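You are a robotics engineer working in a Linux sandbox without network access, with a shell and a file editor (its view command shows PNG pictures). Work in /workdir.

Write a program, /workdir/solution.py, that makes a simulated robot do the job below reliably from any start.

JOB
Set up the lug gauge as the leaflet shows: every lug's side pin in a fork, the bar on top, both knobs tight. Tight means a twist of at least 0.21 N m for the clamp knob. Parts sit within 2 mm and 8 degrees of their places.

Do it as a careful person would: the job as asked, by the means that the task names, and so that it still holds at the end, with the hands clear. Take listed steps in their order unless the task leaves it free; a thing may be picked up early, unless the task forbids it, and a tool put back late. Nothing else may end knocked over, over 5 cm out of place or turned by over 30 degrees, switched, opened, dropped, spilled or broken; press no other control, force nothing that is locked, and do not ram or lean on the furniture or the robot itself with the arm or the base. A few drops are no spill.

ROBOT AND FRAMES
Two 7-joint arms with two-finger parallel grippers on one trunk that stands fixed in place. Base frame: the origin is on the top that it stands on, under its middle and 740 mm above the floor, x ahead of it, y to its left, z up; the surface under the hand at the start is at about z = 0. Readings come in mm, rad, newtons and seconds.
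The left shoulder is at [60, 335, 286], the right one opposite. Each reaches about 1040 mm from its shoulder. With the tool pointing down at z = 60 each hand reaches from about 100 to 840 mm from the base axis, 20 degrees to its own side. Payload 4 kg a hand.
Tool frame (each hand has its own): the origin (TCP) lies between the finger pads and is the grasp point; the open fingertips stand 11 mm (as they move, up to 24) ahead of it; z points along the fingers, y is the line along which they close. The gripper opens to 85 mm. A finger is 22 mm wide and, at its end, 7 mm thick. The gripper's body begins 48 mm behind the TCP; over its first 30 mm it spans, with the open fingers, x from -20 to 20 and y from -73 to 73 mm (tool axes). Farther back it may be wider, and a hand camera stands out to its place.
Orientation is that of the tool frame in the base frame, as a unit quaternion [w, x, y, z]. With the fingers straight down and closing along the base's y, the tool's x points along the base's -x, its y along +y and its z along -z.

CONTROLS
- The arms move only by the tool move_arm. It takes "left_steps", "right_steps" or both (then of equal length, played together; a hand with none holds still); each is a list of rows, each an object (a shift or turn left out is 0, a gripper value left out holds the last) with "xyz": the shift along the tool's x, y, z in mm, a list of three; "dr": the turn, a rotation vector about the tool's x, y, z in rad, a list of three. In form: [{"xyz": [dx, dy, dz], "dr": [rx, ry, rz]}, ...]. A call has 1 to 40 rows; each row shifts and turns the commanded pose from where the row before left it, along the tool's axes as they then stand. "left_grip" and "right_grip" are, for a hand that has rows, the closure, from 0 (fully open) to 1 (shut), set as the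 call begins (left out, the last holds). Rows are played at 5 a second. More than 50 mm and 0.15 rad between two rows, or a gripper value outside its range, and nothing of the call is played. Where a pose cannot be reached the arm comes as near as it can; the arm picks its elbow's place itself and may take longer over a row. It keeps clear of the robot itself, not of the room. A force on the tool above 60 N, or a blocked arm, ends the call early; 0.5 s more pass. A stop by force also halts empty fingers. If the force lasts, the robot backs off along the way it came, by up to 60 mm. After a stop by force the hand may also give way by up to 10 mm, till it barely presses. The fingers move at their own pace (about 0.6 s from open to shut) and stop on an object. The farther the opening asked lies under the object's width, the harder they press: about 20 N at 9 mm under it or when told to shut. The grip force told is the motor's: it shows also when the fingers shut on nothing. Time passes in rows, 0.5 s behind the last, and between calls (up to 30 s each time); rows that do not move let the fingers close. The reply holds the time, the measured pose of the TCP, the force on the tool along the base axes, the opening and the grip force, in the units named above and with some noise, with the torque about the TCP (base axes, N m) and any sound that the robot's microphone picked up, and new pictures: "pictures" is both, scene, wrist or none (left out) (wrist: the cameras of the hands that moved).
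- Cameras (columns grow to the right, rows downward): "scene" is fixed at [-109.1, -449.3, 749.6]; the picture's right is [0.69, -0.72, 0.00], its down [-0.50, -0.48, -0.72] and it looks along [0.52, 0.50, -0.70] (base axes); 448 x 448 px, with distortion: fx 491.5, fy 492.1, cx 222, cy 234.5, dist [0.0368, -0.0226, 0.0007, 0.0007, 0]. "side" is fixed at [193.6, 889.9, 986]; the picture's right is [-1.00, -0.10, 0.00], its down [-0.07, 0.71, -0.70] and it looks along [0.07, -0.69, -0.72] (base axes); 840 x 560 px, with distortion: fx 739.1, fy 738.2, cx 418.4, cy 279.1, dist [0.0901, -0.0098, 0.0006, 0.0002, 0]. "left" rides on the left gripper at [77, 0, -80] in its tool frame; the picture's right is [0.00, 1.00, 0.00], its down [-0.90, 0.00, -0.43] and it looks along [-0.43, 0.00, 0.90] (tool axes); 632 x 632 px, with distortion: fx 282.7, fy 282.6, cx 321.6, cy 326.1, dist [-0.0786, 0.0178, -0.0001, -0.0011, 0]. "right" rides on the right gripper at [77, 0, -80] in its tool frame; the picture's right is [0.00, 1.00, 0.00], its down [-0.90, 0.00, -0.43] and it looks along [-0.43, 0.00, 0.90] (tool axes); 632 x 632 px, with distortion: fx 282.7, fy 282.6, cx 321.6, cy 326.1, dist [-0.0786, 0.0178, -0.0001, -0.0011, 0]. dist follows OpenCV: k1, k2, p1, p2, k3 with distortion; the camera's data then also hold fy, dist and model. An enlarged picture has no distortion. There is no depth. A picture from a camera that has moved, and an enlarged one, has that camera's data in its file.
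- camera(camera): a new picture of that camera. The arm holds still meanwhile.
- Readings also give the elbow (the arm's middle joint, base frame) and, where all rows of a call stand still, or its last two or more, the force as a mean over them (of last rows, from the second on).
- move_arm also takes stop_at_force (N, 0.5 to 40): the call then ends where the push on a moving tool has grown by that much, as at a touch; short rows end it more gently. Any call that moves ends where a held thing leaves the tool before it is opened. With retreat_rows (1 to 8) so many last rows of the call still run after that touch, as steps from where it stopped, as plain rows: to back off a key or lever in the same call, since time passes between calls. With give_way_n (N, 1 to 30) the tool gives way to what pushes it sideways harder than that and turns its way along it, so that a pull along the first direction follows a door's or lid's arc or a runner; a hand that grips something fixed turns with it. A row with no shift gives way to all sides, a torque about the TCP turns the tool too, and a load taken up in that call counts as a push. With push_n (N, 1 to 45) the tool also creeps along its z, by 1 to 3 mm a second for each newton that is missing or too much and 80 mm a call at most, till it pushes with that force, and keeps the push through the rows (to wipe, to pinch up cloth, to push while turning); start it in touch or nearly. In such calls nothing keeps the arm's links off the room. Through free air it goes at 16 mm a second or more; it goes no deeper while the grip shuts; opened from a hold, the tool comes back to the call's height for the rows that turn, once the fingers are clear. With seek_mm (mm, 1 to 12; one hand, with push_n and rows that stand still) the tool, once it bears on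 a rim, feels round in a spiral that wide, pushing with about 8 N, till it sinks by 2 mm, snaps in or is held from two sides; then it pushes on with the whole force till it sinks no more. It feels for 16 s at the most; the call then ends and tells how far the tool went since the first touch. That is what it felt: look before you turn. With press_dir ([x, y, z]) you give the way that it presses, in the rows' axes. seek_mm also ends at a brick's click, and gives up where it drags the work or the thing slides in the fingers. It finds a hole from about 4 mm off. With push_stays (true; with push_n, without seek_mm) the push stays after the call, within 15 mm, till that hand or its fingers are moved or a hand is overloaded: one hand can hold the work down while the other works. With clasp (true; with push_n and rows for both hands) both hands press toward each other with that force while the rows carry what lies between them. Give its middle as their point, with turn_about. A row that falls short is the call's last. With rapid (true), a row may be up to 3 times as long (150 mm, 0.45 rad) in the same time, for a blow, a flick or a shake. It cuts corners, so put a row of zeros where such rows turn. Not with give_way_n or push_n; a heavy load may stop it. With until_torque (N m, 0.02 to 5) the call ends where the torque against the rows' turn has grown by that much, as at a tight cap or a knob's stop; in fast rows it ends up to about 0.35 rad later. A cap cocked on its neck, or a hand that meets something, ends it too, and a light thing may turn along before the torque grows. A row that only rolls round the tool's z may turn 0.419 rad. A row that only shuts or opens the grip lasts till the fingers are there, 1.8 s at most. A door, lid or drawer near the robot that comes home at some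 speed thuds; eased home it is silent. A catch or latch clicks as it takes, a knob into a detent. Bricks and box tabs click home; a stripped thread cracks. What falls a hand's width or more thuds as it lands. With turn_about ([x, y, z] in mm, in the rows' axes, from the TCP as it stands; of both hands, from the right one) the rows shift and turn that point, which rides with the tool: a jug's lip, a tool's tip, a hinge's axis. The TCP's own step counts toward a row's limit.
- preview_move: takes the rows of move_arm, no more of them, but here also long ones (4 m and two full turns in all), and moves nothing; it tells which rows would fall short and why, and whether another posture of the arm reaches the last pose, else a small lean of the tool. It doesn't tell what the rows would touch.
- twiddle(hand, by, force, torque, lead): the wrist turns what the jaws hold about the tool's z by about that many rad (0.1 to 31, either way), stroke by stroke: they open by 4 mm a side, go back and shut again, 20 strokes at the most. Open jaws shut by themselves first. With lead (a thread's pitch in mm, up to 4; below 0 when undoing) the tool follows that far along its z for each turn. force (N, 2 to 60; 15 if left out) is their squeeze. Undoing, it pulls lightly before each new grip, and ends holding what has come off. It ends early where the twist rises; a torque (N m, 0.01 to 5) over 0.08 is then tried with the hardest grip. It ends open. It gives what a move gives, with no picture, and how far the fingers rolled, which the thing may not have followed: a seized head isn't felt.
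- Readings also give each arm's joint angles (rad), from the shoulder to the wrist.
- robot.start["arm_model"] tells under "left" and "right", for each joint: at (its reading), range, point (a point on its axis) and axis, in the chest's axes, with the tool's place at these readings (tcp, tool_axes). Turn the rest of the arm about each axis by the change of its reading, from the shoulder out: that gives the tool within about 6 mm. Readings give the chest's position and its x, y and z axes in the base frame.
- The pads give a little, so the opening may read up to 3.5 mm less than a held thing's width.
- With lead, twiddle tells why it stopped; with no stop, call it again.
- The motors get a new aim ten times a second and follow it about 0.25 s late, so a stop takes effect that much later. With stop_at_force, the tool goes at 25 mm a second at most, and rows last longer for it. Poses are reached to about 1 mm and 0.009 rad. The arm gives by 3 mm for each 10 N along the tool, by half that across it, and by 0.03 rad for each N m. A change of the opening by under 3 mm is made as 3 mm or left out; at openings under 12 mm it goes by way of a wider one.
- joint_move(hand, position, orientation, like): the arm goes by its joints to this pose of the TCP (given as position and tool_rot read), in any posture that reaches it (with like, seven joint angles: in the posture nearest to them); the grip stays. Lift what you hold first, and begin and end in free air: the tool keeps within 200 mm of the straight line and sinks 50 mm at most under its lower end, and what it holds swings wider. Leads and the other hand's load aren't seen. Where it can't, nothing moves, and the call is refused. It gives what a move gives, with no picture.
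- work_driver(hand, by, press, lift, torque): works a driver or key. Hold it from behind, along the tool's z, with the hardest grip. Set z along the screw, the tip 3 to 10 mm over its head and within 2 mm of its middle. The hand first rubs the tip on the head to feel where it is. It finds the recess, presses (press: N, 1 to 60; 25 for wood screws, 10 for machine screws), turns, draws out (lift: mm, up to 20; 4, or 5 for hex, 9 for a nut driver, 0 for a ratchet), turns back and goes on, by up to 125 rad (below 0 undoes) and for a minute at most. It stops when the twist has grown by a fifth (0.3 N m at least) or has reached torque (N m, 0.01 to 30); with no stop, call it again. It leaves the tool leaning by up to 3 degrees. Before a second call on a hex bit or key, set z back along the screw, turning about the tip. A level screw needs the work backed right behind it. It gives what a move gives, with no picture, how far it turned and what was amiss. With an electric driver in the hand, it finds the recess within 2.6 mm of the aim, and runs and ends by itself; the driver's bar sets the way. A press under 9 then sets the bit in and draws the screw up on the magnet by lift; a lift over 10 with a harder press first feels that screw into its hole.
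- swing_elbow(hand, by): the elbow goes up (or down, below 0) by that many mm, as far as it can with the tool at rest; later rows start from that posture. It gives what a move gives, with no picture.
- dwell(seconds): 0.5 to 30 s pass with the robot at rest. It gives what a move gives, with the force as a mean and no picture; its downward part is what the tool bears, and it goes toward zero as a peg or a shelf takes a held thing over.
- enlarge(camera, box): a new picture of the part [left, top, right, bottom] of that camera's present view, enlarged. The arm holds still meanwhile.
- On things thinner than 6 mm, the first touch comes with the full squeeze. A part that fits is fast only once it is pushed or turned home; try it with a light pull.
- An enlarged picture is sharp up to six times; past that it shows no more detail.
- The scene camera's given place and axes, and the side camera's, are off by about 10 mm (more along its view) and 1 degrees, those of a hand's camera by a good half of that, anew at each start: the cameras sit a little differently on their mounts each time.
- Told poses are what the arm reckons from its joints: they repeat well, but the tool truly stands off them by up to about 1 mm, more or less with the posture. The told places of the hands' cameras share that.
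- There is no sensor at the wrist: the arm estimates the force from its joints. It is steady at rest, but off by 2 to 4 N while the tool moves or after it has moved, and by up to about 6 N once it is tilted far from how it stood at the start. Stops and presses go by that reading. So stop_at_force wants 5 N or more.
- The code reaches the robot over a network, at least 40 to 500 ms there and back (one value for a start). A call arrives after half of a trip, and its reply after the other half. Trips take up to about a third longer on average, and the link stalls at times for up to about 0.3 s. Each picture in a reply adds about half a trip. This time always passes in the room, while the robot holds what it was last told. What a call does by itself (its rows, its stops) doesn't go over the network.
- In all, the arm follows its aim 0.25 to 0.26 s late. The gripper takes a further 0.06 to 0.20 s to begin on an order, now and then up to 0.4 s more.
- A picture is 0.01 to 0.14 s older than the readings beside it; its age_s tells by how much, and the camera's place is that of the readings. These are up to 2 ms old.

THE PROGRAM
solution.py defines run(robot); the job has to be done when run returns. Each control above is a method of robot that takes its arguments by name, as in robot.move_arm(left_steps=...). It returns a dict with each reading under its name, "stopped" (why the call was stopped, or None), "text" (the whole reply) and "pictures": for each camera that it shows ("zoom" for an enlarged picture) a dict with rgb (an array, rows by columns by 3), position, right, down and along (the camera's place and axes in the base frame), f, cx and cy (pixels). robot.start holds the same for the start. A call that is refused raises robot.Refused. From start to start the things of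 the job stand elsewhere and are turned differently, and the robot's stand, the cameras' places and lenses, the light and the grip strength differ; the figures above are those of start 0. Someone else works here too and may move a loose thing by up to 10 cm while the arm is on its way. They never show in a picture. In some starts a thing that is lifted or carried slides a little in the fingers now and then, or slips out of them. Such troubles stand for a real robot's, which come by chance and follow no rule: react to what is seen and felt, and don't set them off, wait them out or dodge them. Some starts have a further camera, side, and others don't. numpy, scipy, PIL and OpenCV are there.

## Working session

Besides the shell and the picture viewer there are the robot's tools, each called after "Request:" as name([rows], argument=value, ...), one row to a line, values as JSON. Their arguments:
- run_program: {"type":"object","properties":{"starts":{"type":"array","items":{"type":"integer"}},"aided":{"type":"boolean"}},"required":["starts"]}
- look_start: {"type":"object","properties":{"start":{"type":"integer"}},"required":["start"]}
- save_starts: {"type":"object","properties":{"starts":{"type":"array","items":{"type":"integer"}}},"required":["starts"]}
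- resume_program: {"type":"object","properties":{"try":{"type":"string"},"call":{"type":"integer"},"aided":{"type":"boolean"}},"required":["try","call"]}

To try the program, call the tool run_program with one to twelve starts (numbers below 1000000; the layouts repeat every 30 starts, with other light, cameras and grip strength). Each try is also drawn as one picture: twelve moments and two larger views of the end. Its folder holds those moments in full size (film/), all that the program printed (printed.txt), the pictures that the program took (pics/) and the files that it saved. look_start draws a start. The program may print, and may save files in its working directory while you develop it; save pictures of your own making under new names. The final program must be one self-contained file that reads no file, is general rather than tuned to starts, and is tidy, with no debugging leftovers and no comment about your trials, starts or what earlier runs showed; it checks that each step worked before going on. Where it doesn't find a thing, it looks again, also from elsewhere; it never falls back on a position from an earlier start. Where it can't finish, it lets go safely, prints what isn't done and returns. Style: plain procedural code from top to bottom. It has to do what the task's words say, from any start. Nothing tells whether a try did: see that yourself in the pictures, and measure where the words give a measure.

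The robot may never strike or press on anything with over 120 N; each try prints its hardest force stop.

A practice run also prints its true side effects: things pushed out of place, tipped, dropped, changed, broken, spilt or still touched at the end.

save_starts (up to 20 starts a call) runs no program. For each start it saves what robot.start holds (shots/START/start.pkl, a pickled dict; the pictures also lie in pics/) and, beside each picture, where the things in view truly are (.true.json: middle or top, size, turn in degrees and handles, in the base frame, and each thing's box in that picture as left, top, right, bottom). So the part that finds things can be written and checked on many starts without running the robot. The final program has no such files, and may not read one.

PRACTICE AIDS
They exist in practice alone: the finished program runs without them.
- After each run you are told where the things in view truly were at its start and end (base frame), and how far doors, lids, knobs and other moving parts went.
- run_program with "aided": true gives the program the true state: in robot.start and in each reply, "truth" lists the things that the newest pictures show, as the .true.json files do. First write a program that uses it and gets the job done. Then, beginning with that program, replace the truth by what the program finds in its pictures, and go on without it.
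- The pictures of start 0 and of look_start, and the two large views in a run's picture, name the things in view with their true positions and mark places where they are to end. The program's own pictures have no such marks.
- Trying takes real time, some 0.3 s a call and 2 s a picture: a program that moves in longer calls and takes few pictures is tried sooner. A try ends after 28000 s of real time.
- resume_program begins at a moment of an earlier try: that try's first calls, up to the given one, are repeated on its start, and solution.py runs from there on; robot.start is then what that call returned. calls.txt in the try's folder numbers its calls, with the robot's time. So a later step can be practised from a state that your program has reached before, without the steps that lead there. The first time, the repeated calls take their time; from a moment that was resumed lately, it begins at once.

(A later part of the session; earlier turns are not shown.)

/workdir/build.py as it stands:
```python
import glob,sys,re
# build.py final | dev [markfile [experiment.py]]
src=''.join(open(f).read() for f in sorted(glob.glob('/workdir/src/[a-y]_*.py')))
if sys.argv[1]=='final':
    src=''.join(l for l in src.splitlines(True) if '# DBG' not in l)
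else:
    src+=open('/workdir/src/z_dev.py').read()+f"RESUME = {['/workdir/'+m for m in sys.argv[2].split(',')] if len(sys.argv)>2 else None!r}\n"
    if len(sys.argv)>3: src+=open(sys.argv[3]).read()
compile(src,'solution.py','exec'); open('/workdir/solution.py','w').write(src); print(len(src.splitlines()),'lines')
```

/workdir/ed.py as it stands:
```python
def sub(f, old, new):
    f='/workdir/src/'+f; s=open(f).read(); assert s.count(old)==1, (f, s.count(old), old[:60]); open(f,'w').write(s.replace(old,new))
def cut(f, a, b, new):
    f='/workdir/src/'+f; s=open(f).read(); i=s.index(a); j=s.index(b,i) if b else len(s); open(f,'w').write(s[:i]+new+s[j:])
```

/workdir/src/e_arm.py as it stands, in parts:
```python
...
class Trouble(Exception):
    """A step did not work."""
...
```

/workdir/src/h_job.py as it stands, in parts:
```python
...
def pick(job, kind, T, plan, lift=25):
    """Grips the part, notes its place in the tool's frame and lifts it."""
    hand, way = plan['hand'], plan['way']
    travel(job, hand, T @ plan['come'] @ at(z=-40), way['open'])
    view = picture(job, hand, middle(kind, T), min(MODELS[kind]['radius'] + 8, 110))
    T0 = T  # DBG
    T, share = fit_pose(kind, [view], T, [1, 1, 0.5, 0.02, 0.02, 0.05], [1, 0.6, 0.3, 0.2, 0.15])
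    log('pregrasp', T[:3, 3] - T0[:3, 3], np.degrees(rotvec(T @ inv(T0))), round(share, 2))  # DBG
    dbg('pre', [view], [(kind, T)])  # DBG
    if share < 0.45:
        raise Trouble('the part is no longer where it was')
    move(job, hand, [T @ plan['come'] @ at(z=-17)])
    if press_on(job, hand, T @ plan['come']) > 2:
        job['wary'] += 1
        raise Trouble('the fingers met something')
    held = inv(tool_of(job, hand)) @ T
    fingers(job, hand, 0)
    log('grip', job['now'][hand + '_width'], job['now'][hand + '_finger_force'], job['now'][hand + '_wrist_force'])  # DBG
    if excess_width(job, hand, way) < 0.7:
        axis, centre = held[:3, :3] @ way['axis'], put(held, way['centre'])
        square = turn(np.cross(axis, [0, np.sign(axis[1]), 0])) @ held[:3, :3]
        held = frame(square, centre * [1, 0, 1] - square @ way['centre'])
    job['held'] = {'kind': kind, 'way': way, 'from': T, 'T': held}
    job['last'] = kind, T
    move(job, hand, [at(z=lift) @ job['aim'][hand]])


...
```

Request:
resume_program(try="026_start37", call=252)

```text
start 37: the program ran to its end; ended at 1293 s after 176 calls; force stops 0; side effects: none; picture: runs/031_start37/film.png
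truly, at the start (base frame, mm): gauge base middle [335.0, 130.0, 42.0], turned -90.0 degrees; plated lug middle [403.0, 331.0, 22.0], turned -45.0 degrees; plated lug middle [322.0, 335.0, 22.0], turned -160.0 degrees; plated lug middle [259.0, 295.0, 18.0], turned 178.0 degrees; nest block middle [208.0, 223.0, 20.0], turned -148.0 degrees; plated lug middle [419.0, -60.0, 18.0], turned 91.0 degrees; plated lug middle [354.0, -77.0, 22.0], turned -165.0 degrees; plated lug middle [255.0, 4.0, 18.0], turned -139.0 degrees; nest block middle [183.0, -6.0, 20.0], turned 102.0 degrees; gauge bar middle [422.0, 130.0, 23.0], turned -90.0 degrees; clamp knob middle [259.0, 363.0, 18.0], turned 126.0 degrees; clamp knob middle [323.0, -240.0, 8.0], turned 95.0 degrees; gauge leaflet middle [572.0, 96.0, 133.0], turned -90.0 degrees; gauge kit board middle [310.0, 130.0, 9.0], turned -90.0 degrees; white tray middle [555.0, 680.0, 15.0], turned -90.0 degrees; yellow cloth middle [319.0, -402.0, 18.0], its own corners [[252.0, -336.0, 1.0], [216.0, -421.0, 21.0], [420.0, -431.0, 3.0], [354.0, -300.0, 1.0]], 34% lying open
truly, at the end (base frame, mm): gauge base middle [335.0, 129.0, 42.0], turned -90.0 degrees; plated lug middle [335.0, 216.0, 46.0], turned 180.0 degrees; plated lug middle [336.0, 184.0, 46.0], turned 180.0 degrees; plated lug middle [336.0, 151.0, 46.0], turned -180.0 degrees; nest block middle [333.0, 184.0, 36.0], turned -90.0 degrees; plated lug middle [336.0, 107.0, 46.0], turned -180.0 degrees; plated lug middle [336.0, 74.0, 46.0], turned 180.0 degrees; plated lug middle [336.0, 41.0, 46.0], turned 180.0 degrees; nest block middle [333.0, 74.0, 36.0], turned -90.0 degrees; gauge bar middle [345.0, 129.0, 55.0], turned -90.0 degrees; clamp knob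 middle [344.0, 257.0, 67.0], turned -29.0 degrees; clamp knob middle [344.0, 1.0, 67.0], turned -66.0 degrees; yellow cloth middle [319.0, -402.0, 18.0], its own corners [[252.0, -336.0, 1.0], [216.0, -421.0, 21.0], [420.0, -431.0, 3.0], [354.0, -300.0, 1.0]], 34% lying open; white tray middle [555.0, 680.0, 15.0], turned -90.0 degrees
Setback: the bar hung aslant on the studs
The gauge is set up and both knobs are tight.
```

```bash
cd /workdir; head -22 runs/031_start37/log.txt | cut -c1-170; grep -E "twiddle|rise" runs/031_start37/log.txt | cut -c1-230 | tail -14
```

```text
/workdir/runs/026_start37/mark252.pkl 483.8
mark step 252 d 0
===== bar 483.5
close bar right [343.9 128.8  59.8  89.9   5.5] 0.71
plan left 0.7 pitch 0 tcp [100.     0.    26.19] open 28 twist -1.31 -1.31 span 306.0
pregrasp [ 0.13 -0.54  0.72] [ 0.24 -0.02 -0.08] 0.72
  press [-0.41  0.63  0.57] [ 2.  1. -1.] [-1.2, 0.7, -0.5]
grip 17.9 22.1 [0.0, 0.8, -0.4]
STOP stopped in row 2 (left hand): the force on the tool changed by as much as was asked; the commanded pose now lies on the row's line, as far along as the tool got 553.
  press [-0.19 -0.27 -2.27] [1. 9. 2.] [0.0, 0.1, -0.6]
TROUBLE the bar hung aslant on the studs 556.1
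base [336.4 128.7  26.2 -90.1   0. ] [0.37, 0.36, 0.22]
base [335.5 128.5  26.4 -90.    0. ] [0.37, 0.37, 0.27, 0.37, 0.37, 0.35]
base [335.6 128.5  26.5 -90.    0. ] [0.31]
  shares bar [np.float64(0.56), np.float64(0.49), np.float64(0.38), np.float64(0.31)]
survey bar [[321, 160, 43], [319, 198, 38], [170, 101, 22], [167, 157, 18]]
  shares knob [np.float64(0.59), np.float64(0.59), np.float64(0.58), np.float64(0.58), np.float64(0.54), np.float64(0.53)]
survey knob [[261, 363, 17], [324, -240, 7], [363, 118, 31], [363, 32, 32], [368, 82, 53]]
seated [0.02 0.21 0.81] [-0.63  0.05 -0.09] 0.68
mark step 290 d 6
===== knob 603.1
close knob left [259.3 362.7  10.1   6.    0.9] 0.63
rise left - [ 0.01 -0.06  0.61] 0.59 bar [ 0.19 -0.04  0.5 ] 0.76 1083.0
twiddle 2.2 0.15 [-0.45 -0.15  0.53] ['time_s: 1105.6', 'fingers rolled: 1.693', 'strokes: 3', 'stopped: the twist at the wrist rose to the torque asked for']
rise left + [ 0.13 -0.05  0.55] 0.66 bar [0.3  0.17 0.25] 0.62 1109.3
twiddle 6 0.34 [-0.67  0.12 -0.32] ['time_s: 1138.8', 'fingers rolled: 6.004', 'strokes: 3']
rise left + [ 0.12 -0.1   0.7 ] 0.6 bar [0.11 0.08 0.13] 0.73 1146.2
twiddle 6 0.34 [-0.88 -0.   -0.27] ['time_s: 1199.9', 'fingers rolled: 6.004', 'strokes: 7']
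rise left + [ 0.11 -0.09  0.63] 0.6 bar [ 0.04 -0.29  0.06] 0.72 1207.5
twiddle 6 0.3 [-0.22 -1.09  0.36] ['time_s: 1236.3', 'fingers rolled: 1.501', 'strokes: 4', 'stopped: the twist at the wrist rose to the torque asked for']
rise left - [ 0.02 -0.06  0.36] 0.6 bar [-0.59  0.08  0.56] 0.75 1241.2
twiddle 6 0.34 [-0.02 -0.02  0.29] ['time_s: 1257.3', 'fingers rolled: 0.017', 'strokes: 2', 'stopped: the twist at the wrist rose to the torque asked for']
rise left + [ 0.11 -0.08  0.63] 0.6 bar [ 0.39  0.44 -0.01] 0.72 1260.6
twiddle 6 0.34 [-0.72  0.32  0.65] ['time_s: 1277.2', 'fingers rolled: 0.367', 'strokes: 2', 'stopped: the twist at the wrist rose to the torque asked for']
rise left + [ 0.11 -0.07  0.61] 0.61 bar [ 0.19 -0.37 -0.02] 0.72 1279.2
rise left - [ 0.02 -0.05  0.42] 0.61 bar [-0.35 -0.1   0.6 ] 0.73 1283.0
```

```bash
cd /workdir && grep -B4 "TROUBLE" runs/026_start52/log.txt | cut -c1-170; grep -B7 "TROUBLE.*askew" runs/026_start74/log.txt | cut -c1-170
```

```text
right joints allow a turn about the tool's z of: [3.491, -4.363]
chest position: [0.0, -0.2, 285.9]
chest axes: [[1.0, 0.0, 0.0], [0.0, 1.0, 0.0], [0.0, 0.0, 1.0]]
stopped in row 18 (right hand): the held thing left the tool; the commanded pose is now the measured one
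TROUBLE stopped in row 18 (right hand): the held thing left the tool; the commanded pose is now the measured one 168.4
--
===== gold 264.0
close gold left [234.  168.8  15.5 114.1  90.6] 0.49
plan left 15.0 pitch -45 tcp [ -4.95 -22.12  18.8 ] open 17 twist 2.11 -1.62 span 329.0
pregrasp [ 0.27 -0.85 -0.03] [-0.41  0.32  0.86] 0.43
TROUBLE the part is no longer where it was 284.9
--
===== gold 307.9
close gold left [234.4 168.6  16.3 114.2  90.6] 0.49
plan left 14.6 pitch -45 tcp [ -4.95 -22.12  18.8 ] open 17 twist 2.11 -1.62 span 330.0
pregrasp [-0.38 -1.16 -0.18] [-0.65  0.69  0.4 ] 0.43
TROUBLE the part is no longer where it was 345.3
--
===== knob 580.4
close knob left [378.3 307.3  10.1   7.1   0.5] 0.61
plan left 0.0 pitch 0 tcp [ 0.   0.  29.6] open 38.8 twist -1.09 -1.28 span 325.0
pregrasp [-0.06  0.03  0.01] [-0.05 -0.17 -0.05] 0.08
TROUBLE the part is no longer where it was 590.1
seated [0.38 0.34 0.24] [ 0.15  0.5  -0.63] 0.64
seated [0.42 0.31 0.19] [-0.2   0.42  0.11] 0.66
close bar left [406.  139.8  18.7  90.   10.7] 0.59
plan left 0.1 pitch 0 tcp [ 0.    0.   26.19] open 28 twist -1.13 -0.94 span 456.0
pregrasp [-0.44  0.28 -0.03] [-0.17 -0.4   0.01] 0.77
  press [-0.17 -0.08  0.07] [ 0. -4. -1.] [-0.9, 0.2, 1.2]
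grip 18.9 27.9 [-1.5, -0.5, 1.5]
TROUBLE the part sits askew in the fingers 362.7
```

```bash
cd /workdir && grep -h "^pregrasp" runs/0[12]*/log.txt | awk '$NF<0.53' | sort -k99 | awk '{print $NF, $0}' | sort -n | cut -c1-100
```

```text
0.05 pregrasp [-0.09  0.34  0.06] [ 0.21 -0.11  0.39] 0.05
0.05 pregrasp [-0.26  0.85  0.13] [ 0.07 -0.04 -0.04] 0.05
0.05 pregrasp [-0.47  0.42 -0.01] [ 0.09  0.2  -0.36] 0.05
0.06 pregrasp [ 0.49  0.04 -0.15] [0.33 0.15 1.45] 0.06
0.06 pregrasp [-0.44 -0.25 -0.02] [ 0.12 -0.01 -0.46] 0.06
0.07 pregrasp [ 0.14 -0.13 -0.03] [-0.15 -0.05  0.11] 0.07
0.07 pregrasp [0.02 0.18 0.04] [ 0.09 -0.07 -0.18] 0.07
0.08 pregrasp [-0.06  0.03  0.01] [-0.05 -0.17 -0.05] 0.08
0.08 pregrasp [-0.09 -0.79  0.33] [ 0.21 -0.03  0.49] 0.08
0.08 pregrasp [0.21 0.24 0.13] [ 0.03 -0.02  0.8 ] 0.08
0.09 pregrasp [-0.19  0.55  0.17] [-0.29 -0.33  1.66] 0.09
0.43 pregrasp [ 0.27 -0.85 -0.03] [-0.41  0.32  0.86] 0.43
0.43 pregrasp [-0.38 -1.16 -0.18] [-0.65  0.69  0.4 ] 0.43
0.45 pregrasp [ 0.12 -1.06 -0.14] [-0.54  0.76  0.39] 0.45
0.47 pregrasp [-0.69  0.45  0.18] [-0.16  0.54 -0.49] 0.47
```

```bash
cd /workdir && python - <<'EOF'
from ed import *
sub('h_job.py', "    if share < 0.45:\n        raise Trouble('the part is no longer", "    if share < 0.35:\n        raise Trouble('the part is no longer")
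EOF
python build.py dev; df -h /workdir | tail -1
```

```text
1580 lines
/dev/vda        252G  7.1G   75G   9% /
```

Request:
run_program(starts=[60,61,62,63,64,65,66,67,68,80,81,72])

```text
start 60: the program ran to its end; ended at 1024 s after 404 calls; force stops 0; side effects: none; picture: runs/032_start60/film.png
truly, at the start (base frame, mm): gauge base middle [335.0, -20.0, 42.0], turned -90.0 degrees; plated lug middle [247.0, 92.0, 18.0], turned -46.0 degrees; plated lug middle [257.0, 142.0, 18.0], turned 98.0 degrees; plated lug middle [390.0, 203.0, 22.0], turned 88.0 degrees; nest block middle [139.0, 101.0, 16.0], turned 140.0 degrees; plated lug middle [372.0, -206.0, 22.0], turned 137.0 degrees; plated lug middle [322.0, -225.0, 22.0], turned 160.0 degrees; plated lug middle [262.0, -225.0, 22.0], turned -174.0 degrees; nest block middle [213.0, -143.0, 20.0], turned -23.0 degrees; gauge bar middle [422.0, -20.0, 23.0], turned -90.0 degrees; clamp knob middle [279.0, 326.0, 8.0], turned 0.0 degrees; clamp knob middle [429.0, -274.0, 18.0], turned -16.0 degrees; gauge leaflet middle [569.0, -20.0, 133.0], turned -90.0 degrees; gauge kit board middle [310.0, -20.0, 9.0], turned -90.0 degrees; yellow cloth middle [319.0, -552.0, 18.0], its own corners [[252.0, -486.0, 1.0], [216.0, -571.0, 21.0], [419.0, -581.0, 3.0], [354.0, -450.0, 1.0]], 34% lying open
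truly, at the end (base frame, mm): gauge base middle [335.0, -20.0, 42.0], turned -90.0 degrees; plated lug middle [336.0, 35.0, 46.0], turned -180.0 degrees; plated lug middle [335.0, 68.0, 46.0], turned -180.0 degrees; plated lug middle [336.0, 2.0, 46.0], turned 180.0 degrees; nest block middle [333.0, 35.0, 36.0], turned -90.0 degrees; plated lug middle [336.0, -75.0, 46.0], turned -180.0 degrees; plated lug middle [335.0, -42.0, 46.0], turned -180.0 degrees; plated lug middle [336.0, -108.0, 46.0], turned 180.0 degrees; nest block middle [333.0, -75.0, 36.0], turned -90.0 degrees; gauge bar middle [344.0, -20.0, 55.0], turned -90.0 degrees; clamp knob middle [344.0, -148.0, 67.0], turned 41.0 degrees; clamp knob middle [344.0, 108.0, 67.0], turned 0.0 degrees; yellow cloth middle [319.0, -552.0, 18.0], its own corners [[252.0, -486.0, 1.0], [216.0, -571.0, 21.0], [419.0, -581.0, 3.0], [354.0, -450.0, 1.0]], 34% lying open; white tray middle [555.0, 530.0, 15.0], turned -90.0 degrees
Setback: the part is no longer where it was
The gauge is set up and both knobs are tight.

start 61: the program ran to its end; ended at 1049 s after 365 calls; force stops 0; side effects: none; picture: runs/032_start61/film.png
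truly, at the start (base frame, mm): gauge base middle [361.0, 8.0, 42.0], turned -85.0 degrees; plated lug middle [402.0, 187.0, 22.0], turned -113.0 degrees; plated lug middle [448.0, 200.0, 18.0], turned 65.0 degrees; plated lug middle [332.0, 191.0, 22.0], turned -164.0 degrees; nest block middle [224.0, 111.0, 20.0], turned 88.0 degrees; plated lug middle [471.0, -176.0, 18.0], turned -86.0 degrees; plated lug middle [366.0, -197.0, 22.0], turned 165.0 degrees; plated lug middle [306.0, -203.0, 22.0], turned -169.0 degrees; nest block middle [253.0, -125.0, 20.0], turned -16.0 degrees; gauge bar middle [447.0, 16.0, 23.0], turned -85.0 degrees; clamp knob middle [288.0, 274.0, 18.0], turned -108.0 degrees; clamp knob middle [428.0, -330.0, 9.0], turned 54.0 degrees; gauge leaflet middle [620.0, 48.0, 133.0], turned -90.0 degrees; gauge kit board middle [336.0, 5.0, 9.0], turned -85.0 degrees; yellow cloth middle [369.0, -552.0, 18.0], its own corners [[302.0, -486.0, 1.0], [266.0, -571.0, 21.0], [469.0, -581.0, 3.0], [404.0, -450.0, 1.0]], 34% lying open
truly, at the end (base frame, mm): gauge base middle [361.0, 8.0, 42.0], turned -85.0 degrees; plated lug middle [359.0, 30.0, 46.0], turned -175.0 degrees; plated lug middle [356.0, 63.0, 46.0], turned -175.0 degrees; plated lug middle [353.0, 96.0, 46.0], turned -174.0 degrees; nest block middle [353.0, 62.0, 36.0], turned -85.0 degrees; plated lug middle [369.0, -80.0, 46.0], turned -175.0 degrees; plated lug middle [363.0, -14.0, 46.0], turned -173.0 degrees; plated lug middle [366.0, -47.0, 46.0], turned -174.0 degrees; nest block middle [363.0, -47.0, 36.0], turned -85.0 degrees; gauge bar middle [370.0, 9.0, 55.0], turned -85.0 degrees; clamp knob middle [381.0, -119.0, 67.0], turned 113.0 degrees; clamp knob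 middle [358.0, 136.0, 67.0], turned 57.0 degrees; yellow cloth middle [369.0, -552.0, 18.0], its own corners [[302.0, -486.0, 1.0], [266.0, -571.0, 21.0], [469.0, -581.0, 3.0], [404.0, -450.0, 1.0]], 34% lying open; white tray middle [605.0, 530.0, 15.0], turned -90.0 degrees
The gauge is set up and both knobs are tight.

start 62: the program ran to its end; ended at 1022 s after 363 calls; force stops 0; side effects: none; picture: runs/032_start62/film.png
truly, at the start (base frame, mm): gauge base middle [385.0, 130.0, 42.0], turned -90.0 degrees; plated lug middle [474.0, 323.0, 18.0], turned 90.0 degrees; plated lug middle [425.0, 318.0, 22.0], turned 105.0 degrees; plated lug middle [312.0, 335.0, 22.0], turned 174.0 degrees; nest block middle [278.0, 238.0, 20.0], turned 88.0 degrees; plated lug middle [319.0, -15.0, 18.0], turned -146.0 degrees; plated lug middle [372.0, -75.0, 22.0], turned 160.0 degrees; plated lug middle [292.0, -78.0, 22.0], turned 103.0 degrees; nest block middle [232.0, -22.0, 20.0], turned -93.0 degrees; gauge bar middle [472.0, 130.0, 23.0], turned -90.0 degrees; clamp knob middle [439.0, 446.0, 18.0], turned 89.0 degrees; clamp knob middle [367.0, -224.0, 8.0], turned -96.0 degrees; gauge leaflet middle [614.0, 33.0, 133.0], turned -90.0 degrees; white tray middle [605.0, 680.0, 15.0], turned -90.0 degrees; gauge kit board middle [360.0, 130.0, 9.0], turned -90.0 degrees
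truly, at the end (base frame, mm): gauge base middle [385.0, 130.0, 42.0], turned -90.0 degrees; plated lug middle [386.0, 217.0, 46.0], turned 180.0 degrees; plated lug middle [386.0, 151.0, 46.0], turned 179.0 degrees; plated lug middle [386.0, 185.0, 46.0], turned 180.0 degrees; nest block middle [383.0, 185.0, 36.0], turned -90.0 degrees; plated lug middle [385.0, 41.0, 46.0], turned -180.0 degrees; plated lug middle [385.0, 107.0, 46.0], turned -179.0 degrees; plated lug middle [386.0, 74.0, 46.0], turned -180.0 degrees; nest block middle [383.0, 75.0, 36.0], turned -90.0 degrees; gauge bar middle [394.0, 130.0, 55.0], turned -90.0 degrees; clamp knob middle [394.0, 258.0, 67.0], turned -18.0 degrees; clamp knob middle [394.0, 2.0, 67.0], turned 104.0 degrees; yellow cloth middle [369.0, -402.0, 18.0], its own corners [[302.0, -336.0, 1.0], [266.0, -421.0, 21.0], [470.0, -431.0, 3.0], [404.0, -300.0, 1.0]], 34% lying open; white tray middle [605.0, 680.0, 15.0], turned -90.0 degrees
The gauge is set up and both knobs are tight.

start 63: the program ran to its end; ended at 1070 s after 405 calls; force stops 0; side effects: none; picture: runs/032_start63/film.png
truly, at the start (base frame, mm): gauge base middle [383.0, -3.0, 42.0], turned -92.0 degrees; plated lug middle [443.0, 171.0, 22.0], turned -23.0 degrees; plated lug middle [315.0, 162.0, 18.0], turned -175.0 degrees; plated lug middle [389.0, 198.0, 22.0], turned 174.0 degrees; nest block middle [278.0, 76.0, 20.0], turned -92.0 degrees; plated lug middle [428.0, -209.0, 22.0], turned -168.0 degrees; plated lug middle [363.0, -207.0, 22.0], turned 158.0 degrees; plated lug middle [308.0, -178.0, 22.0], turned 0.0 degrees; nest block middle [273.0, -74.0, 20.0], turned -92.0 degrees; gauge bar middle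 [470.0, -5.0, 23.0], turned -92.0 degrees; clamp knob middle [347.0, 345.0, 8.0], turned -104.0 degrees; clamp knob middle [307.0, -270.0, 18.0], turned -83.0 degrees; gauge kit board middle [358.0, -2.0, 9.0], turned -92.0 degrees; gauge leaflet middle [620.0, -20.0, 133.0], turned -90.0 degrees
truly, at the end (base frame, mm): gauge base middle [383.0, -3.0, 42.0], turned -92.0 degrees; plated lug middle [385.0, 52.0, 46.0], turned 179.0 degrees; plated lug middle [387.0, 85.0, 46.0], turned 178.0 degrees; plated lug middle [384.0, 19.0, 46.0], turned 178.0 degrees; nest block middle [383.0, 52.0, 36.0], turned -92.0 degrees; plated lug middle [383.0, -25.0, 46.0], turned 179.0 degrees; plated lug middle [382.0, -58.0, 46.0], turned 178.0 degrees; plated lug middle [381.0, -91.0, 46.0], turned 178.0 degrees; nest block middle [379.0, -58.0, 36.0], turned -92.0 degrees; gauge bar middle [393.0, -3.0, 55.0], turned -92.0 degrees; clamp knob middle [396.0, 125.0, 67.0], turned -142.0 degrees; clamp knob middle [388.0, -131.0, 67.0], turned -148.0 degrees; yellow cloth middle [369.0, -552.0, 18.0], its own corners [[302.0, -486.0, 1.0], [266.0, -571.0, 21.0], [470.0, -581.0, 3.0], [404.0, -450.0, 1.0]], 34% lying open; white tray middle [605.0, 530.0, 15.0], turned -90.0 degrees
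Setback: the part is not between the fingers
The gauge is set up and both knobs are tight.

start 64: the program ran to its end; ended at 1109 s after 398 calls; force stops 0; side effects: none; picture: runs/032_start64/film.png
truly, at the start (base frame, mm): gauge base middle [320.0, -10.0, 42.0], turned -92.0 degrees; plated lug middle [363.0, 167.0, 22.0], turned 17.0 degrees; plated lug middle [251.0, 146.0, 18.0], turned 166.0 degrees; plated lug middle [254.0, 197.0, 22.0], turned 172.0 degrees; nest block middle [163.0, 163.0, 20.0], turned -168.0 degrees; plated lug middle [379.0, -216.0, 22.0], turned -31.0 degrees; plated lug middle [289.0, -231.0, 22.0], turned 171.0 degrees; plated lug middle [240.0, -213.0, 22.0], turned -176.0 degrees; nest block middle [199.0, -82.0, 20.0], turned 132.0 degrees; gauge bar middle [407.0, -13.0, 23.0], turned -92.0 degrees; clamp knob middle [387.0, 294.0, 18.0], turned 111.0 degrees; clamp knob middle [305.0, -323.0, 18.0], turned -87.0 degrees; gauge leaflet middle [570.0, -20.0, 133.0], turned -90.0 degrees; gauge kit board middle [295.0, -10.0, 9.0], turned -92.0 degrees; yellow cloth middle [319.0, -552.0, 18.0], its own corners [[252.0, -486.0, 1.0], [216.0, -571.0, 21.0], [419.0, -581.0, 3.0], [354.0, -450.0, 1.0]], 34% lying open
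truly, at the end (base frame, mm): gauge base middle [320.0, -10.0, 42.0], turned -92.0 degrees; plated lug middle [324.0, 77.0, 46.0], turned 178.0 degrees; plated lug middle [322.0, 11.0, 46.0], turned 178.0 degrees; plated lug middle [323.0, 44.0, 46.0], turned 178.0 degrees; nest block middle [320.0, 45.0, 36.0], turned -92.0 degrees; plated lug middle [320.0, -32.0, 46.0], turned 178.0 degrees; plated lug middle [319.0, -65.0, 46.0], turned 179.0 degrees; plated lug middle [318.0, -98.0, 46.0], turned 178.0 degrees; nest block middle [316.0, -65.0, 36.0], turned -92.0 degrees; gauge bar middle [330.0, -11.0, 55.0], turned -92.0 degrees; clamp knob middle [325.0, -139.0, 67.0], turned -61.0 degrees; clamp knob middle [334.0, 117.0, 67.0], turned -62.0 degrees; yellow cloth middle [319.0, -552.0, 18.0], its own corners [[252.0, -486.0, 1.0], [216.0, -571.0, 21.0], [419.0, -581.0, 3.0], [354.0, -450.0, 1.0]], 34% lying open; white tray middle [555.0, 530.0, 15.0], turned -90.0 degrees
Setback: the part is no longer where it was
The gauge is set up and both knobs are tight.

start 65: the program ran to its end; ended at 981 s after 367 calls; force stops 0; side effects: none; picture: runs/032_start65/film.png
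truly, at the start (base frame, mm): gauge base middle [384.0, 49.0, 42.0], turned -90.0 degrees; plated lug middle [294.0, 223.0, 22.0], turned 172.0 degrees; plated lug middle [488.0, 231.0, 18.0], turned 71.0 degrees; plated lug middle [311.0, 93.0, 18.0], turned -90.0 degrees; nest block middle [249.0, 145.0, 20.0], turned 78.0 degrees; plated lug middle [428.0, -168.0, 22.0], turned -25.0 degrees; plated lug middle [482.0, -149.0, 18.0], turned -92.0 degrees; plated lug middle [309.0, -156.0, 22.0], turned -174.0 degrees; nest block middle [247.0, -77.0, 20.0], turned 176.0 degrees; gauge bar middle [471.0, 48.0, 23.0], turned -90.0 degrees; clamp knob middle [286.0, 348.0, 18.0], turned -49.0 degrees; clamp knob middle [399.0, -337.0, 8.0], turned -19.0 degrees; gauge leaflet middle [627.0, -3.0, 133.0], turned -90.0 degrees; gauge kit board middle [359.0, 49.0, 9.0], turned -90.0 degrees; yellow cloth middle [369.0, -502.0, 18.0], its own corners [[302.0, -436.0, 1.0], [266.0, -521.0, 21.0], [469.0, -531.0, 3.0], [404.0, -400.0, 1.0]], 34% lying open
truly, at the end (base frame, mm): gauge base middle [384.0, 49.0, 42.0], turned -90.0 degrees; plated lug middle [384.0, 104.0, 46.0], turned -180.0 degrees; plated lug middle [384.0, 137.0, 46.0], turned -180.0 degrees; plated lug middle [384.0, 71.0, 46.0], turned 180.0 degrees; nest block middle [382.0, 104.0, 36.0], turned -90.0 degrees; plated lug middle [384.0, -40.0, 46.0], turned 180.0 degrees; plated lug middle [384.0, -6.0, 46.0], turned 180.0 degrees; plated lug middle [384.0, 27.0, 46.0], turned 180.0 degrees; nest block middle [381.0, -6.0, 36.0], turned -90.0 degrees; gauge bar middle [393.0, 48.0, 55.0], turned -90.0 degrees; clamp knob middle [392.0, -79.0, 67.0], turned -108.0 degrees; clamp knob middle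 [393.0, 177.0, 68.0], turned 35.0 degrees; yellow cloth middle [369.0, -502.0, 18.0], its own corners [[302.0, -436.0, 1.0], [266.0, -521.0, 21.0], [469.0, -531.0, 3.0], [404.0, -400.0, 1.0]], 34% lying open; white tray middle [605.0, 580.0, 15.0], turned -90.0 degrees
The gauge is set up and both knobs are tight.

start 66: the program ran to its end; ended at 1020 s after 380 calls; force stops 0; side effects: none; picture: runs/032_start66/film.png
truly, at the start (base frame, mm): gauge base middle [335.0, 30.0, 42.0], turned -90.0 degrees; plated lug middle [412.0, 249.0, 22.0], turned -161.0 degrees; plated lug middle [322.0, 235.0, 22.0], turned -160.0 degrees; plated lug middle [260.0, 134.0, 18.0], turned 134.0 degrees; nest block middle [154.0, 214.0, 18.0], turned 162.0 degrees; plated lug middle [258.0, -81.0, 18.0], turned 15.0 degrees; plated lug middle [418.0, -162.0, 18.0], turned -95.0 degrees; plated lug middle [247.0, -147.0, 22.0], turned 150.0 degrees; nest block middle [203.0, 8.0, 20.0], turned -146.0 degrees; gauge bar middle [422.0, 30.0, 23.0], turned -90.0 degrees; clamp knob middle [437.0, 296.0, 18.0], turned -55.0 degrees; clamp knob middle [352.0, -326.0, 8.0], turned 51.0 degrees; gauge leaflet middle [570.0, 30.0, 133.0], turned -90.0 degrees; gauge kit board middle [310.0, 30.0, 9.0], turned -90.0 degrees
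truly, at the end (base frame, mm): gauge base middle [335.0, 30.0, 42.0], turned -90.0 degrees; plated lug middle [336.0, 119.0, 46.0], turned 180.0 degrees; plated lug middle [336.0, 86.0, 46.0], turned 180.0 degrees; plated lug middle [336.0, 53.0, 46.0], turned -180.0 degrees; nest block middle [333.0, 85.0, 36.0], turned -90.0 degrees; plated lug middle [336.0, -25.0, 46.0], turned -178.0 degrees; plated lug middle [336.0, -58.0, 46.0], turned 180.0 degrees; plated lug middle [336.0, 8.0, 46.0], turned -180.0 degrees; nest block middle [333.0, -25.0, 36.0], turned -90.0 degrees; gauge bar middle [345.0, 30.0, 55.0], turned -90.0 degrees; clamp knob middle [344.0, -98.0, 67.0], turned 133.0 degrees; clamp knob middle [344.0, 158.0, 68.0], turned 90.0 degrees; yellow cloth middle [319.0, -502.0, 18.0], its own corners [[252.0, -436.0, 1.0], [216.0, -521.0, 21.0], [420.0, -531.0, 3.0], [354.0, -400.0, 1.0]], 34% lying open; white tray middle [555.0, 580.0, 15.0], turned -90.0 degrees
The gauge is set up and both knobs are tight.

start 67: the program ran to its end; ended at 1053 s after 401 calls; force stops 0; side effects: none; picture: runs/032_start67/film.png
truly, at the start (base frame, mm): gauge base middle [335.0, 130.0, 42.0], turned -90.0 degrees; plated lug middle [403.0, 331.0, 22.0], turned -45.0 degrees; plated lug middle [322.0, 335.0, 22.0], turned -160.0 degrees; plated lug middle [259.0, 295.0, 18.0], turned 178.0 degrees; nest block middle [208.0, 223.0, 20.0], turned -148.0 degrees; plated lug middle [419.0, -60.0, 18.0], turned 91.0 degrees; plated lug middle [354.0, -77.0, 22.0], turned -165.0 degrees; plated lug middle [255.0, 4.0, 18.0], turned -139.0 degrees; nest block middle [183.0, -6.0, 20.0], turned 102.0 degrees; gauge bar middle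 [422.0, 130.0, 23.0], turned -90.0 degrees; clamp knob middle [259.0, 363.0, 18.0], turned 126.0 degrees; clamp knob middle [323.0, -240.0, 8.0], turned 95.0 degrees; gauge leaflet middle [572.0, 96.0, 133.0], turned -90.0 degrees; gauge kit board middle [310.0, 130.0, 9.0], turned -90.0 degrees
truly, at the end (base frame, mm): gauge base middle [335.0, 130.0, 42.0], turned -90.0 degrees; plated lug middle [336.0, 217.0, 46.0], turned 180.0 degrees; plated lug middle [336.0, 184.0, 46.0], turned 179.0 degrees; plated lug middle [335.0, 151.0, 46.0], turned 180.0 degrees; nest block middle [332.0, 185.0, 36.0], turned -90.0 degrees; plated lug middle [335.0, 42.0, 46.0], turned 180.0 degrees; plated lug middle [335.0, 75.0, 46.0], turned 180.0 degrees; plated lug middle [336.0, 108.0, 46.0], turned 180.0 degrees; nest block middle [332.0, 75.0, 36.0], turned -90.0 degrees; gauge bar middle [344.0, 130.0, 55.0], turned -90.0 degrees; clamp knob middle [344.0, 258.0, 67.0], turned 70.0 degrees; clamp knob middle [344.0, 2.0, 67.0], turned -96.0 degrees; yellow cloth middle [319.0, -402.0, 18.0], its own corners [[252.0, -336.0, 1.0], [216.0, -421.0, 21.0], [420.0, -431.0, 3.0], [354.0, -300.0, 1.0]], 34% lying open; white tray middle [555.0, 680.0, 15.0], turned -90.0 degrees
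Setback: the part is no longer where it was
The gauge is set up and both knobs are tight.

start 68: the program ran to its end; ended at 1170 s after 458 calls; force stops 0; side effects: none; picture: runs/032_start68/film.png
truly, at the start (base frame, mm): gauge base middle [325.0, 13.0, 42.0], turned -92.0 degrees; plated lug middle [412.0, 232.0, 21.0], turned 123.0 degrees; plated lug middle [337.0, 199.0, 22.0], turned 118.0 degrees; plated lug middle [275.0, 205.0, 22.0], turned 90.0 degrees; nest block middle [167.0, 245.0, 20.0], turned -151.0 degrees; plated lug middle [367.0, -193.0, 22.0], turned -168.0 degrees; plated lug middle [321.0, -163.0, 22.0], turned -25.0 degrees; plated lug middle [243.0, -188.0, 22.0], turned -176.0 degrees; nest block middle [187.0, -97.0, 20.0], turned -75.0 degrees; gauge bar middle [411.0, 10.0, 23.0], turned -92.0 degrees; clamp knob middle [373.0, 352.0, 9.0], turned 174.0 degrees; clamp knob middle [308.0, -299.0, 18.0], turned 80.0 degrees; gauge leaflet middle [577.0, 45.0, 133.0], turned -90.0 degrees; yellow cloth middle [319.0, -502.0, 18.0], its own corners [[252.0, -436.0, 1.0], [216.0, -521.0, 21.0], [419.0, -531.0, 3.0], [354.0, -400.0, 1.0]], 34% lying open; gauge kit board middle [300.0, 15.0, 9.0], turned -92.0 degrees
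truly, at the end (base frame, mm): gauge base middle [324.0, 13.0, 42.0], turned -92.0 degrees; plated lug middle [329.0, 101.0, 46.0], turned 177.0 degrees; plated lug middle [326.0, 35.0, 46.0], turned 177.0 degrees; plated lug middle [327.0, 68.0, 46.0], turned 178.0 degrees; nest block middle [324.0, 68.0, 36.0], turned -93.0 degrees; plated lug middle [324.0, -9.0, 46.0], turned 178.0 degrees; plated lug middle [321.0, -75.0, 46.0], turned 178.0 degrees; plated lug middle [322.0, -41.0, 46.0], turned 178.0 degrees; nest block middle [319.0, -41.0, 36.0], turned -92.0 degrees; gauge bar middle [334.0, 13.0, 55.0], turned -92.0 degrees; clamp knob middle [328.0, -115.0, 67.0], turned 16.0 degrees; clamp knob middle [339.0, 141.0, 67.0], turned 39.0 degrees; yellow cloth middle [319.0, -502.0, 18.0], its own corners [[252.0, -436.0, 1.0], [216.0, -521.0, 21.0], [419.0, -531.0, 3.0], [354.0, -400.0, 1.0]], 34% lying open; white tray middle [555.0, 580.0, 15.0], turned -90.0 degrees
Setback: stopped in row 3 (left hand): the held thing left the tool; the commanded pose is now the measured one
Setback: stopped in row 25 (left hand): the held thing left the tool; the commanded pose is now the measured one
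The gauge is set up and both knobs are tight.

start 80: the program ran to its end; ended at 1158 s after 381 calls; force stops 0; side effects: none; picture: runs/032_start80/film.png
truly, at the start (base frame, mm): gauge base middle [335.0, -70.0, 42.0], turned -90.0 degrees; plated lug middle [386.0, 135.0, 22.0], turned 166.0 degrees; plated lug middle [322.0, 135.0, 22.0], turned -160.0 degrees; plated lug middle [430.0, 115.0, 18.0], turned -168.0 degrees; nest block middle [171.0, 128.0, 20.0], turned 13.0 degrees; plated lug middle [362.0, -269.0, 24.0], turned 6.0 degrees; plated lug middle [254.0, -73.0, 18.0], turned 180.0 degrees; plated lug middle [424.0, -248.0, 18.0], turned 141.0 degrees; nest block middle [234.0, -164.0, 20.0], turned -59.0 degrees; gauge bar middle [422.0, -70.0, 23.0], turned -90.0 degrees; clamp knob middle [339.0, 285.0, 8.0], turned 146.0 degrees; clamp knob middle [279.0, -346.0, 18.0], turned 99.0 degrees; gauge leaflet middle [571.0, -72.0, 133.0], turned -91.0 degrees; gauge kit board middle [310.0, -70.0, 9.0], turned -90.0 degrees; yellow cloth middle [319.0, -602.0, 18.0], its own corners [[252.0, -536.0, 1.0], [216.0, -621.0, 21.0], [420.0, -631.0, 3.0], [354.0, -500.0, 1.0]], 34% lying open
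truly, at the end (base frame, mm): gauge base middle [335.0, -70.0, 42.0], turned -90.0 degrees; plated lug middle [336.0, -15.0, 46.0], turned -180.0 degrees; plated lug middle [336.0, 18.0, 46.0], turned -180.0 degrees; plated lug middle [336.0, -48.0, 46.0], turned 180.0 degrees; nest block middle [333.0, -15.0, 36.0], turned -90.0 degrees; plated lug middle [335.0, -125.0, 46.0], turned -178.0 degrees; plated lug middle [335.0, -157.0, 46.0], turned -180.0 degrees; plated lug middle [335.0, -91.0, 46.0], turned -180.0 degrees; nest block middle [332.0, -125.0, 36.0], turned -90.0 degrees; gauge bar middle [344.0, -70.0, 55.0], turned -90.0 degrees; clamp knob middle [344.0, -198.0, 67.0], turned -1.0 degrees; clamp knob middle [344.0, 58.0, 67.0], turned 14.0 degrees; yellow cloth middle [319.0, -602.0, 18.0], its own corners [[252.0, -536.0, 1.0], [216.0, -621.0, 21.0], [420.0, -631.0, 3.0], [354.0, -500.0, 1.0]], 34% lying open; white tray middle [555.0, 480.0, 15.0], turned -90.0 degrees
The gauge is set up and both knobs are tight.

start 81: the program ran to its end; ended at 1137 s after 422 calls; force stops 0; side effects: none; picture: runs/032_start81/film.png
truly, at the start (base frame, mm): gauge base middle [335.0, 30.0, 42.0], turned -90.0 degrees; plated lug middle [246.0, 186.0, 18.0], turned -119.0 degrees; plated lug middle [322.0, 235.0, 22.0], turned -160.0 degrees; plated lug middle [434.0, 237.0, 18.0], turned -166.0 degrees; nest block middle [167.0, 149.0, 19.0], turned -99.0 degrees; plated lug middle [425.0, -155.0, 20.0], turned 83.0 degrees; plated lug middle [257.0, 70.0, 18.0], turned -82.0 degrees; plated lug middle [259.0, -113.0, 18.0], turned 90.0 degrees; nest block middle [171.0, -150.0, 20.0], turned 109.0 degrees; gauge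 bar middle [422.0, 30.0, 23.0], turned -90.0 degrees; clamp knob middle [250.0, 309.0, 18.0], turned 66.0 degrees; clamp knob middle [350.0, -294.0, 18.0], turned 92.0 degrees; gauge leaflet middle [570.0, 30.0, 133.0], turned -90.0 degrees; white tray middle [555.0, 580.0, 15.0], turned -90.0 degrees; gauge kit board middle [310.0, 30.0, 9.0], turned -90.0 degrees
truly, at the end (base frame, mm): gauge base middle [335.0, 30.0, 42.0], turned -90.0 degrees; plated lug middle [335.0, 52.0, 46.0], turned 179.0 degrees; plated lug middle [336.0, 85.0, 46.0], turned 180.0 degrees; plated lug middle [336.0, 118.0, 46.0], turned 180.0 degrees; nest block middle [333.0, 85.0, 36.0], turned -90.0 degrees; plated lug middle [335.0, -57.0, 46.0], turned -180.0 degrees; plated lug middle [335.0, -25.0, 46.0], turned -180.0 degrees; plated lug middle [335.0, 8.0, 46.0], turned -180.0 degrees; nest block middle [332.0, -25.0, 36.0], turned -90.0 degrees; gauge bar middle [344.0, 30.0, 55.0], turned -90.0 degrees; clamp knob middle [344.0, 158.0, 67.0], turned -8.0 degrees; clamp knob middle [344.0, -98.0, 67.0], turned 42.0 degrees; yellow cloth middle [319.0, -502.0, 18.0], its own corners [[252.0, -436.0, 1.0], [216.0, -521.0, 21.0], [419.0, -531.0, 3.0], [354.0, -400.0, 1.0]], 34% lying open; white tray middle [555.0, 580.0, 15.0], turned -90.0 degrees
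The gauge is set up and both knobs are tight.

start 72: the program ran to its end; ended at 1301 s after 464 calls; force stops 0; side effects: none; picture: runs/032_start72/film.png
truly, at the start (base frame, mm): gauge base middle [335.0, 30.0, 42.0], turned -90.0 degrees; plated lug middle [263.0, 6.0, 18.0], turned 87.0 degrees; plated lug middle [322.0, 235.0, 22.0], turned -160.0 degrees; plated lug middle [262.0, 235.0, 22.0], turned 174.0 degrees; nest block middle [200.0, 102.0, 20.0], turned 151.0 degrees; plated lug middle [422.0, -163.0, 18.0], turned 119.0 degrees; plated lug middle [266.0, -181.0, 22.0], turned 152.0 degrees; plated lug middle [261.0, -67.0, 18.0], turned -161.0 degrees; nest block middle [157.0, -147.0, 17.0], turned 89.0 degrees; gauge bar middle [422.0, 30.0, 23.0], turned -90.0 degrees; clamp knob middle [424.0, 331.0, 18.0], turned 44.0 degrees; clamp knob middle [370.0, -309.0, 12.0], turned -130.0 degrees; gauge leaflet middle [570.0, 30.0, 133.0], turned -90.0 degrees; gauge kit board middle [310.0, 30.0, 9.0], turned -90.0 degrees
truly, at the end (base frame, mm): gauge base middle [335.0, 30.0, 42.0], turned -90.0 degrees; plated lug middle [335.0, 118.0, 46.0], turned 180.0 degrees; plated lug middle [335.0, 85.0, 46.0], turned 180.0 degrees; plated lug middle [335.0, 52.0, 46.0], turned 180.0 degrees; nest block middle [333.0, 85.0, 36.0], turned -90.0 degrees; plated lug middle [336.0, -24.0, 46.0], turned -180.0 degrees; plated lug middle [335.0, 9.0, 46.0], turned -180.0 degrees; plated lug middle [335.0, -57.0, 46.0], turned -180.0 degrees; nest block middle [333.0, -25.0, 36.0], turned -90.0 degrees; gauge bar middle [344.0, 30.0, 55.0], turned -90.0 degrees; clamp knob middle [344.0, 158.0, 68.0], turned 18.0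 degrees; clamp knob middle [344.0, -98.0, 67.0], turned -134.0 degrees; yellow cloth middle [319.0, -502.0, 18.0], its own corners [[252.0, -436.0, 1.0], [216.0, -521.0, 21.0], [419.0, -531.0, 3.0], [354.0, -400.0, 1.0]], 34% lying open; white tray middle [555.0, 580.0, 15.0], turned -90.0 degrees
Setback: stopped in row 2 (right hand): the held thing left the tool; the commanded pose is now the measured one
Setback: stopped in row 4 (right hand): the held thing left the tool; the commanded pose is now the measured one
The gauge is set up and both knobs are tight.
```

```bash
cd /workdir && cp -r src src_bak5; for d in runs/032_*; do echo "$d grip $(grep -m1 '^grip' $d/log.txt | awk '{print $3}') : $(grep '^twiddle 6 ' $d/log.txt | sed -E 's/twiddle 6 ([0-9.]+).*rolled: ([-0-9.]+).*strokes: ([0-9]+).(.*)/\1:\2\/\3\4/; s/, .stopped.*torque asked for.\]/T/; s/\]//' | tr '\n' ' ') catch $(grep -c catch $d/log.txt) feel $(grep -c '  feel' $d/log.txt)"; done; grep -B8 "TROUBLE" runs/032_start63/log.txt | cut -c1-160; tail -qn1 runs/032_*/log.txt
```

```text
runs/032_start60 grip 35.7 : 0.34:1.641/3T 0.34:0.14/2T 0.34:0.017/2T  catch 2 feel 1
runs/032_start61 grip 30.8 : 0.34:1.518/3, 'stopped: it turns too hard, or the strokes slip, at about 0.29 N m' 0.34:0.017/2T 0.34:4.555/5T 0.34:0.297/2T  catch 2 feel 0
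runs/032_start62 grip 43.6 : 0.34:2.059/3T 0.34:0.017/2T 0.34:0.035/2T  catch 2 feel 0
runs/032_start63 grip 40.9 : 0.34:2.182/3T 0.34:0.017/2T 0.34:0.017/2T  catch 2 feel 2
runs/032_start64 grip 33.4 : 0.34:4.363/4T 0.34:0.279/2T 0.34:0.017/2T  catch 2 feel 0
runs/032_start65 grip 26.9 : 0.34:4.538/4T 0.34:4.573/7T 0.34:0.035/2T  catch 2 feel 1
runs/032_start66 grip 33.5 : 0.34:0.82/2T 0.34:0.035/2T 0.34:0.0/2T  catch 2 feel 1
runs/032_start67 grip 40.3 : 0.34:2.129/3T 0.34:0.017/2T 0.34:0.279/2T  catch 2 feel 1
runs/032_start68 grip 42.8 : 0.34:1.257/3T 0.34:0.017/2T 0.34:0.367/2T  catch 2 feel 0
runs/032_start72 grip 23.9 : 0.34:0.489/2T 0.34:0.454/2T 0.34:6.004/5 0.34:0.035/2T  catch 2 feel 0
runs/032_start80 grip 40.0 : 0.34:1.292/3T 0.34:0.017/2T 0.34:4.381/5T  catch 2 feel 2
runs/032_start81 grip 30.2 : 0.34:1.012/2T 0.34:0.367/2T 0.34:0.017/2T  catch 2 feel 2
seated [-0.34  0.21 -0.21] [ 0.33  0.12 -0.23] 0.59
mark step 177 d 44
===== black 295.6
close black right [ 299.9 -182.4   15.4   -0.9    0.9] 0.64
plan right 3.4 pitch 0 tcp [ 0.  -2.5 30.1] open 17 twist -2.13 0.89 span 291.0
pregrasp [-0.49 -0.38 -0.08] [-0.93  0.03  0.74] 0.68
  press [ 0.45 -0.18 -0.12] [ 1.  3. -3.] [-1.8, -1.3, 0.5]
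grip 0.0 33.0 [-1.6, -1.2, 0.6]
TROUBLE the part is not between the fingers 314.7
END 404 calls 2109 s real 133 s cpu
END 365 calls 2093 s real 100 s cpu
END 363 calls 2057 s real 97 s cpu
END 405 calls 2233 s real 127 s cpu
END 398 calls 2212 s real 135 s cpu
END 367 calls 2071 s real 100 s cpu
END 380 calls 2044 s real 104 s cpu
END 401 calls 2086 s real 136 s cpu
END 458 calls 2333 s real 174 s cpu
END 464 calls 2596 s real 331 s cpu
END 381 calls 2243 s real 103 s cpu
END 422 calls 2184 s real 119 s cpu
```

```bash
cd /workdir && grep -E "^(rise|twiddle)" runs/032_start80/log.txt | cut -c1-150; grep -A8 "TROUBLE" runs/032_start63/log.txt | grep "survey black"
```

```text
rise right - [-0.01  0.04  7.61] 0.64 bar [0.19 0.82 0.54] 0.72 553.0
rise left + [-0.29  0.12  7.04] 0.57 bar [-0.82 -0.43  0.3 ] 0.72 600.3
rise left + [-0.3  -0.04  7.04] 0.58 bar [-0.03 -0.04  0.23] 0.73 604.4
twiddle 18.0 0.15 [-0.18 -0.57  2.87] ['time_s: 672.6', 'fingers rolled: 16.93', 'strokes: 6']
rise left - [-0.12 -0.06  7.33] 0.59 bar [ 0.42 -0.02  0.72] 0.73 689.9
twiddle 18.0 0.15 [-0.39 -0.29  2.56] ['time_s: 758.1', 'fingers rolled: 17.104', 'strokes: 6']
rise left - [-0.33 -0.05  3.96] 0.48 bar [-0.03 -0.21  0.73] 0.74 774.7
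twiddle 13.4 0.15 [-0.28 -0.49  2.59] ['time_s: 832.1', 'fingers rolled: 13.369', 'strokes: 5']
rise left + [-0.28 -0.01  3.72] 0.57 bar [-0.84  0.1   0.29] 0.72 850.7
twiddle 12.2 0.15 [ 0.67 -0.09  1.46] ['time_s: 904.3', 'fingers rolled: 12.182', 'strokes: 5']
rise left + [-0.28  0.    1.29] 0.54 bar [ 0.16 -0.02  0.24] 0.72 911.6
twiddle 2.2 0.15 [ 0.41 -0.51  0.32] ['time_s: 924.1', 'fingers rolled: 2.199', 'strokes: 2']
rise left - [-0.34 -0.03  1.34] 0.45 bar [0.67 0.29 0.57] 0.72 929.4
twiddle 2.2 0.15 [ 0.22 -0.22  0.67] ['time_s: 942.0', 'fingers rolled: 2.199', 'strokes: 2']
rise left - [-0.23 -0.04  0.89] 0.43 bar [ 0.09 -0.07  0.48] 0.75 948.5
twiddle 2.2 0.15 [-0.16  0.31  0.52] ['time_s: 962.5', 'fingers rolled: 2.199', 'strokes: 2']
rise left + [-0.29 -0.01  0.78] 0.53 bar [-0.67  0.05  0.28] 0.73 969.3
twiddle 2.2 0.15 [ 0.02  0.26 -0.49] ['time_s: 981.8', 'fingers rolled: 2.199', 'strokes: 2']
rise left - [-0.33 -0.03  0.4 ] 0.47 bar [ 0.58 -0.23  0.59] 0.73 987.1
twiddle 2.2 0.15 [-0.08 -0.57  0.93] ['time_s: 999.8', 'fingers rolled: 2.199', 'strokes: 2']
rise left + [-0.32 -0.01  0.34] 0.53 bar [-0.6  -0.01  0.27] 0.7 1006.5
twiddle 2.2 0.15 [ 0.44 -0.28 -0.23] ['time_s: 1019.0', 'fingers rolled: 2.199', 'strokes: 2']
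rise left - [-0.32 -0.04 -0.04] 0.47 bar [0.7  0.05 0.53] 0.73 1025.8
twiddle 2.2 0.15 [0.02 0.27 0.39] ['time_s: 1044.3', 'fingers rolled: 1.204', 'strokes: 3', 'stopped: the twist at the wrist rose to the torque asked 
rise left + [-0.3  -0.04  0.23] 0.55 bar [-0.39  0.15  0.33] 0.7 1048.7
twiddle 6 0.34 [ 0.02 -0.48  0.17] ['time_s: 1069.8', 'fingers rolled: 1.292', 'strokes: 3', 'stopped: the twist at the wrist rose to the torque asked
rise left - [-0.28 -0.04 -0.35] 0.49 bar [ 0.17 -0.29  0.63] 0.74 1074.0
twiddle 6 0.34 [-1.56  0.04  0.28] ['time_s: 1094.2', 'fingers rolled: 0.017', 'strokes: 2', 'stopped: the twist at the wrist rose to the torque asked
rise left + [-0.29 -0.03  0.12] 0.51 bar [-0.13  0.01  0.07] 0.71 1097.5
twiddle 6 0.34 [0.09 0.25 0.85] ['time_s: 1138.6', 'fingers rolled: 4.381', 'strokes: 5', 'stopped: the twist at the wrist rose to the torque asked fo
rise left + [-0.24 -0.03  0.35] 0.45 bar [0.14 0.13 0.11] 0.71 1142.2
rise left - [-0.3  -0.03 -0.35] 0.5 bar [ 0.05 -0.14  0.61] 0.74 1146.4
survey black [[271, -113, 19], [396, -56, 48], [355, -29, 48], [358, 73, 54], [311, -264, 14]]
```

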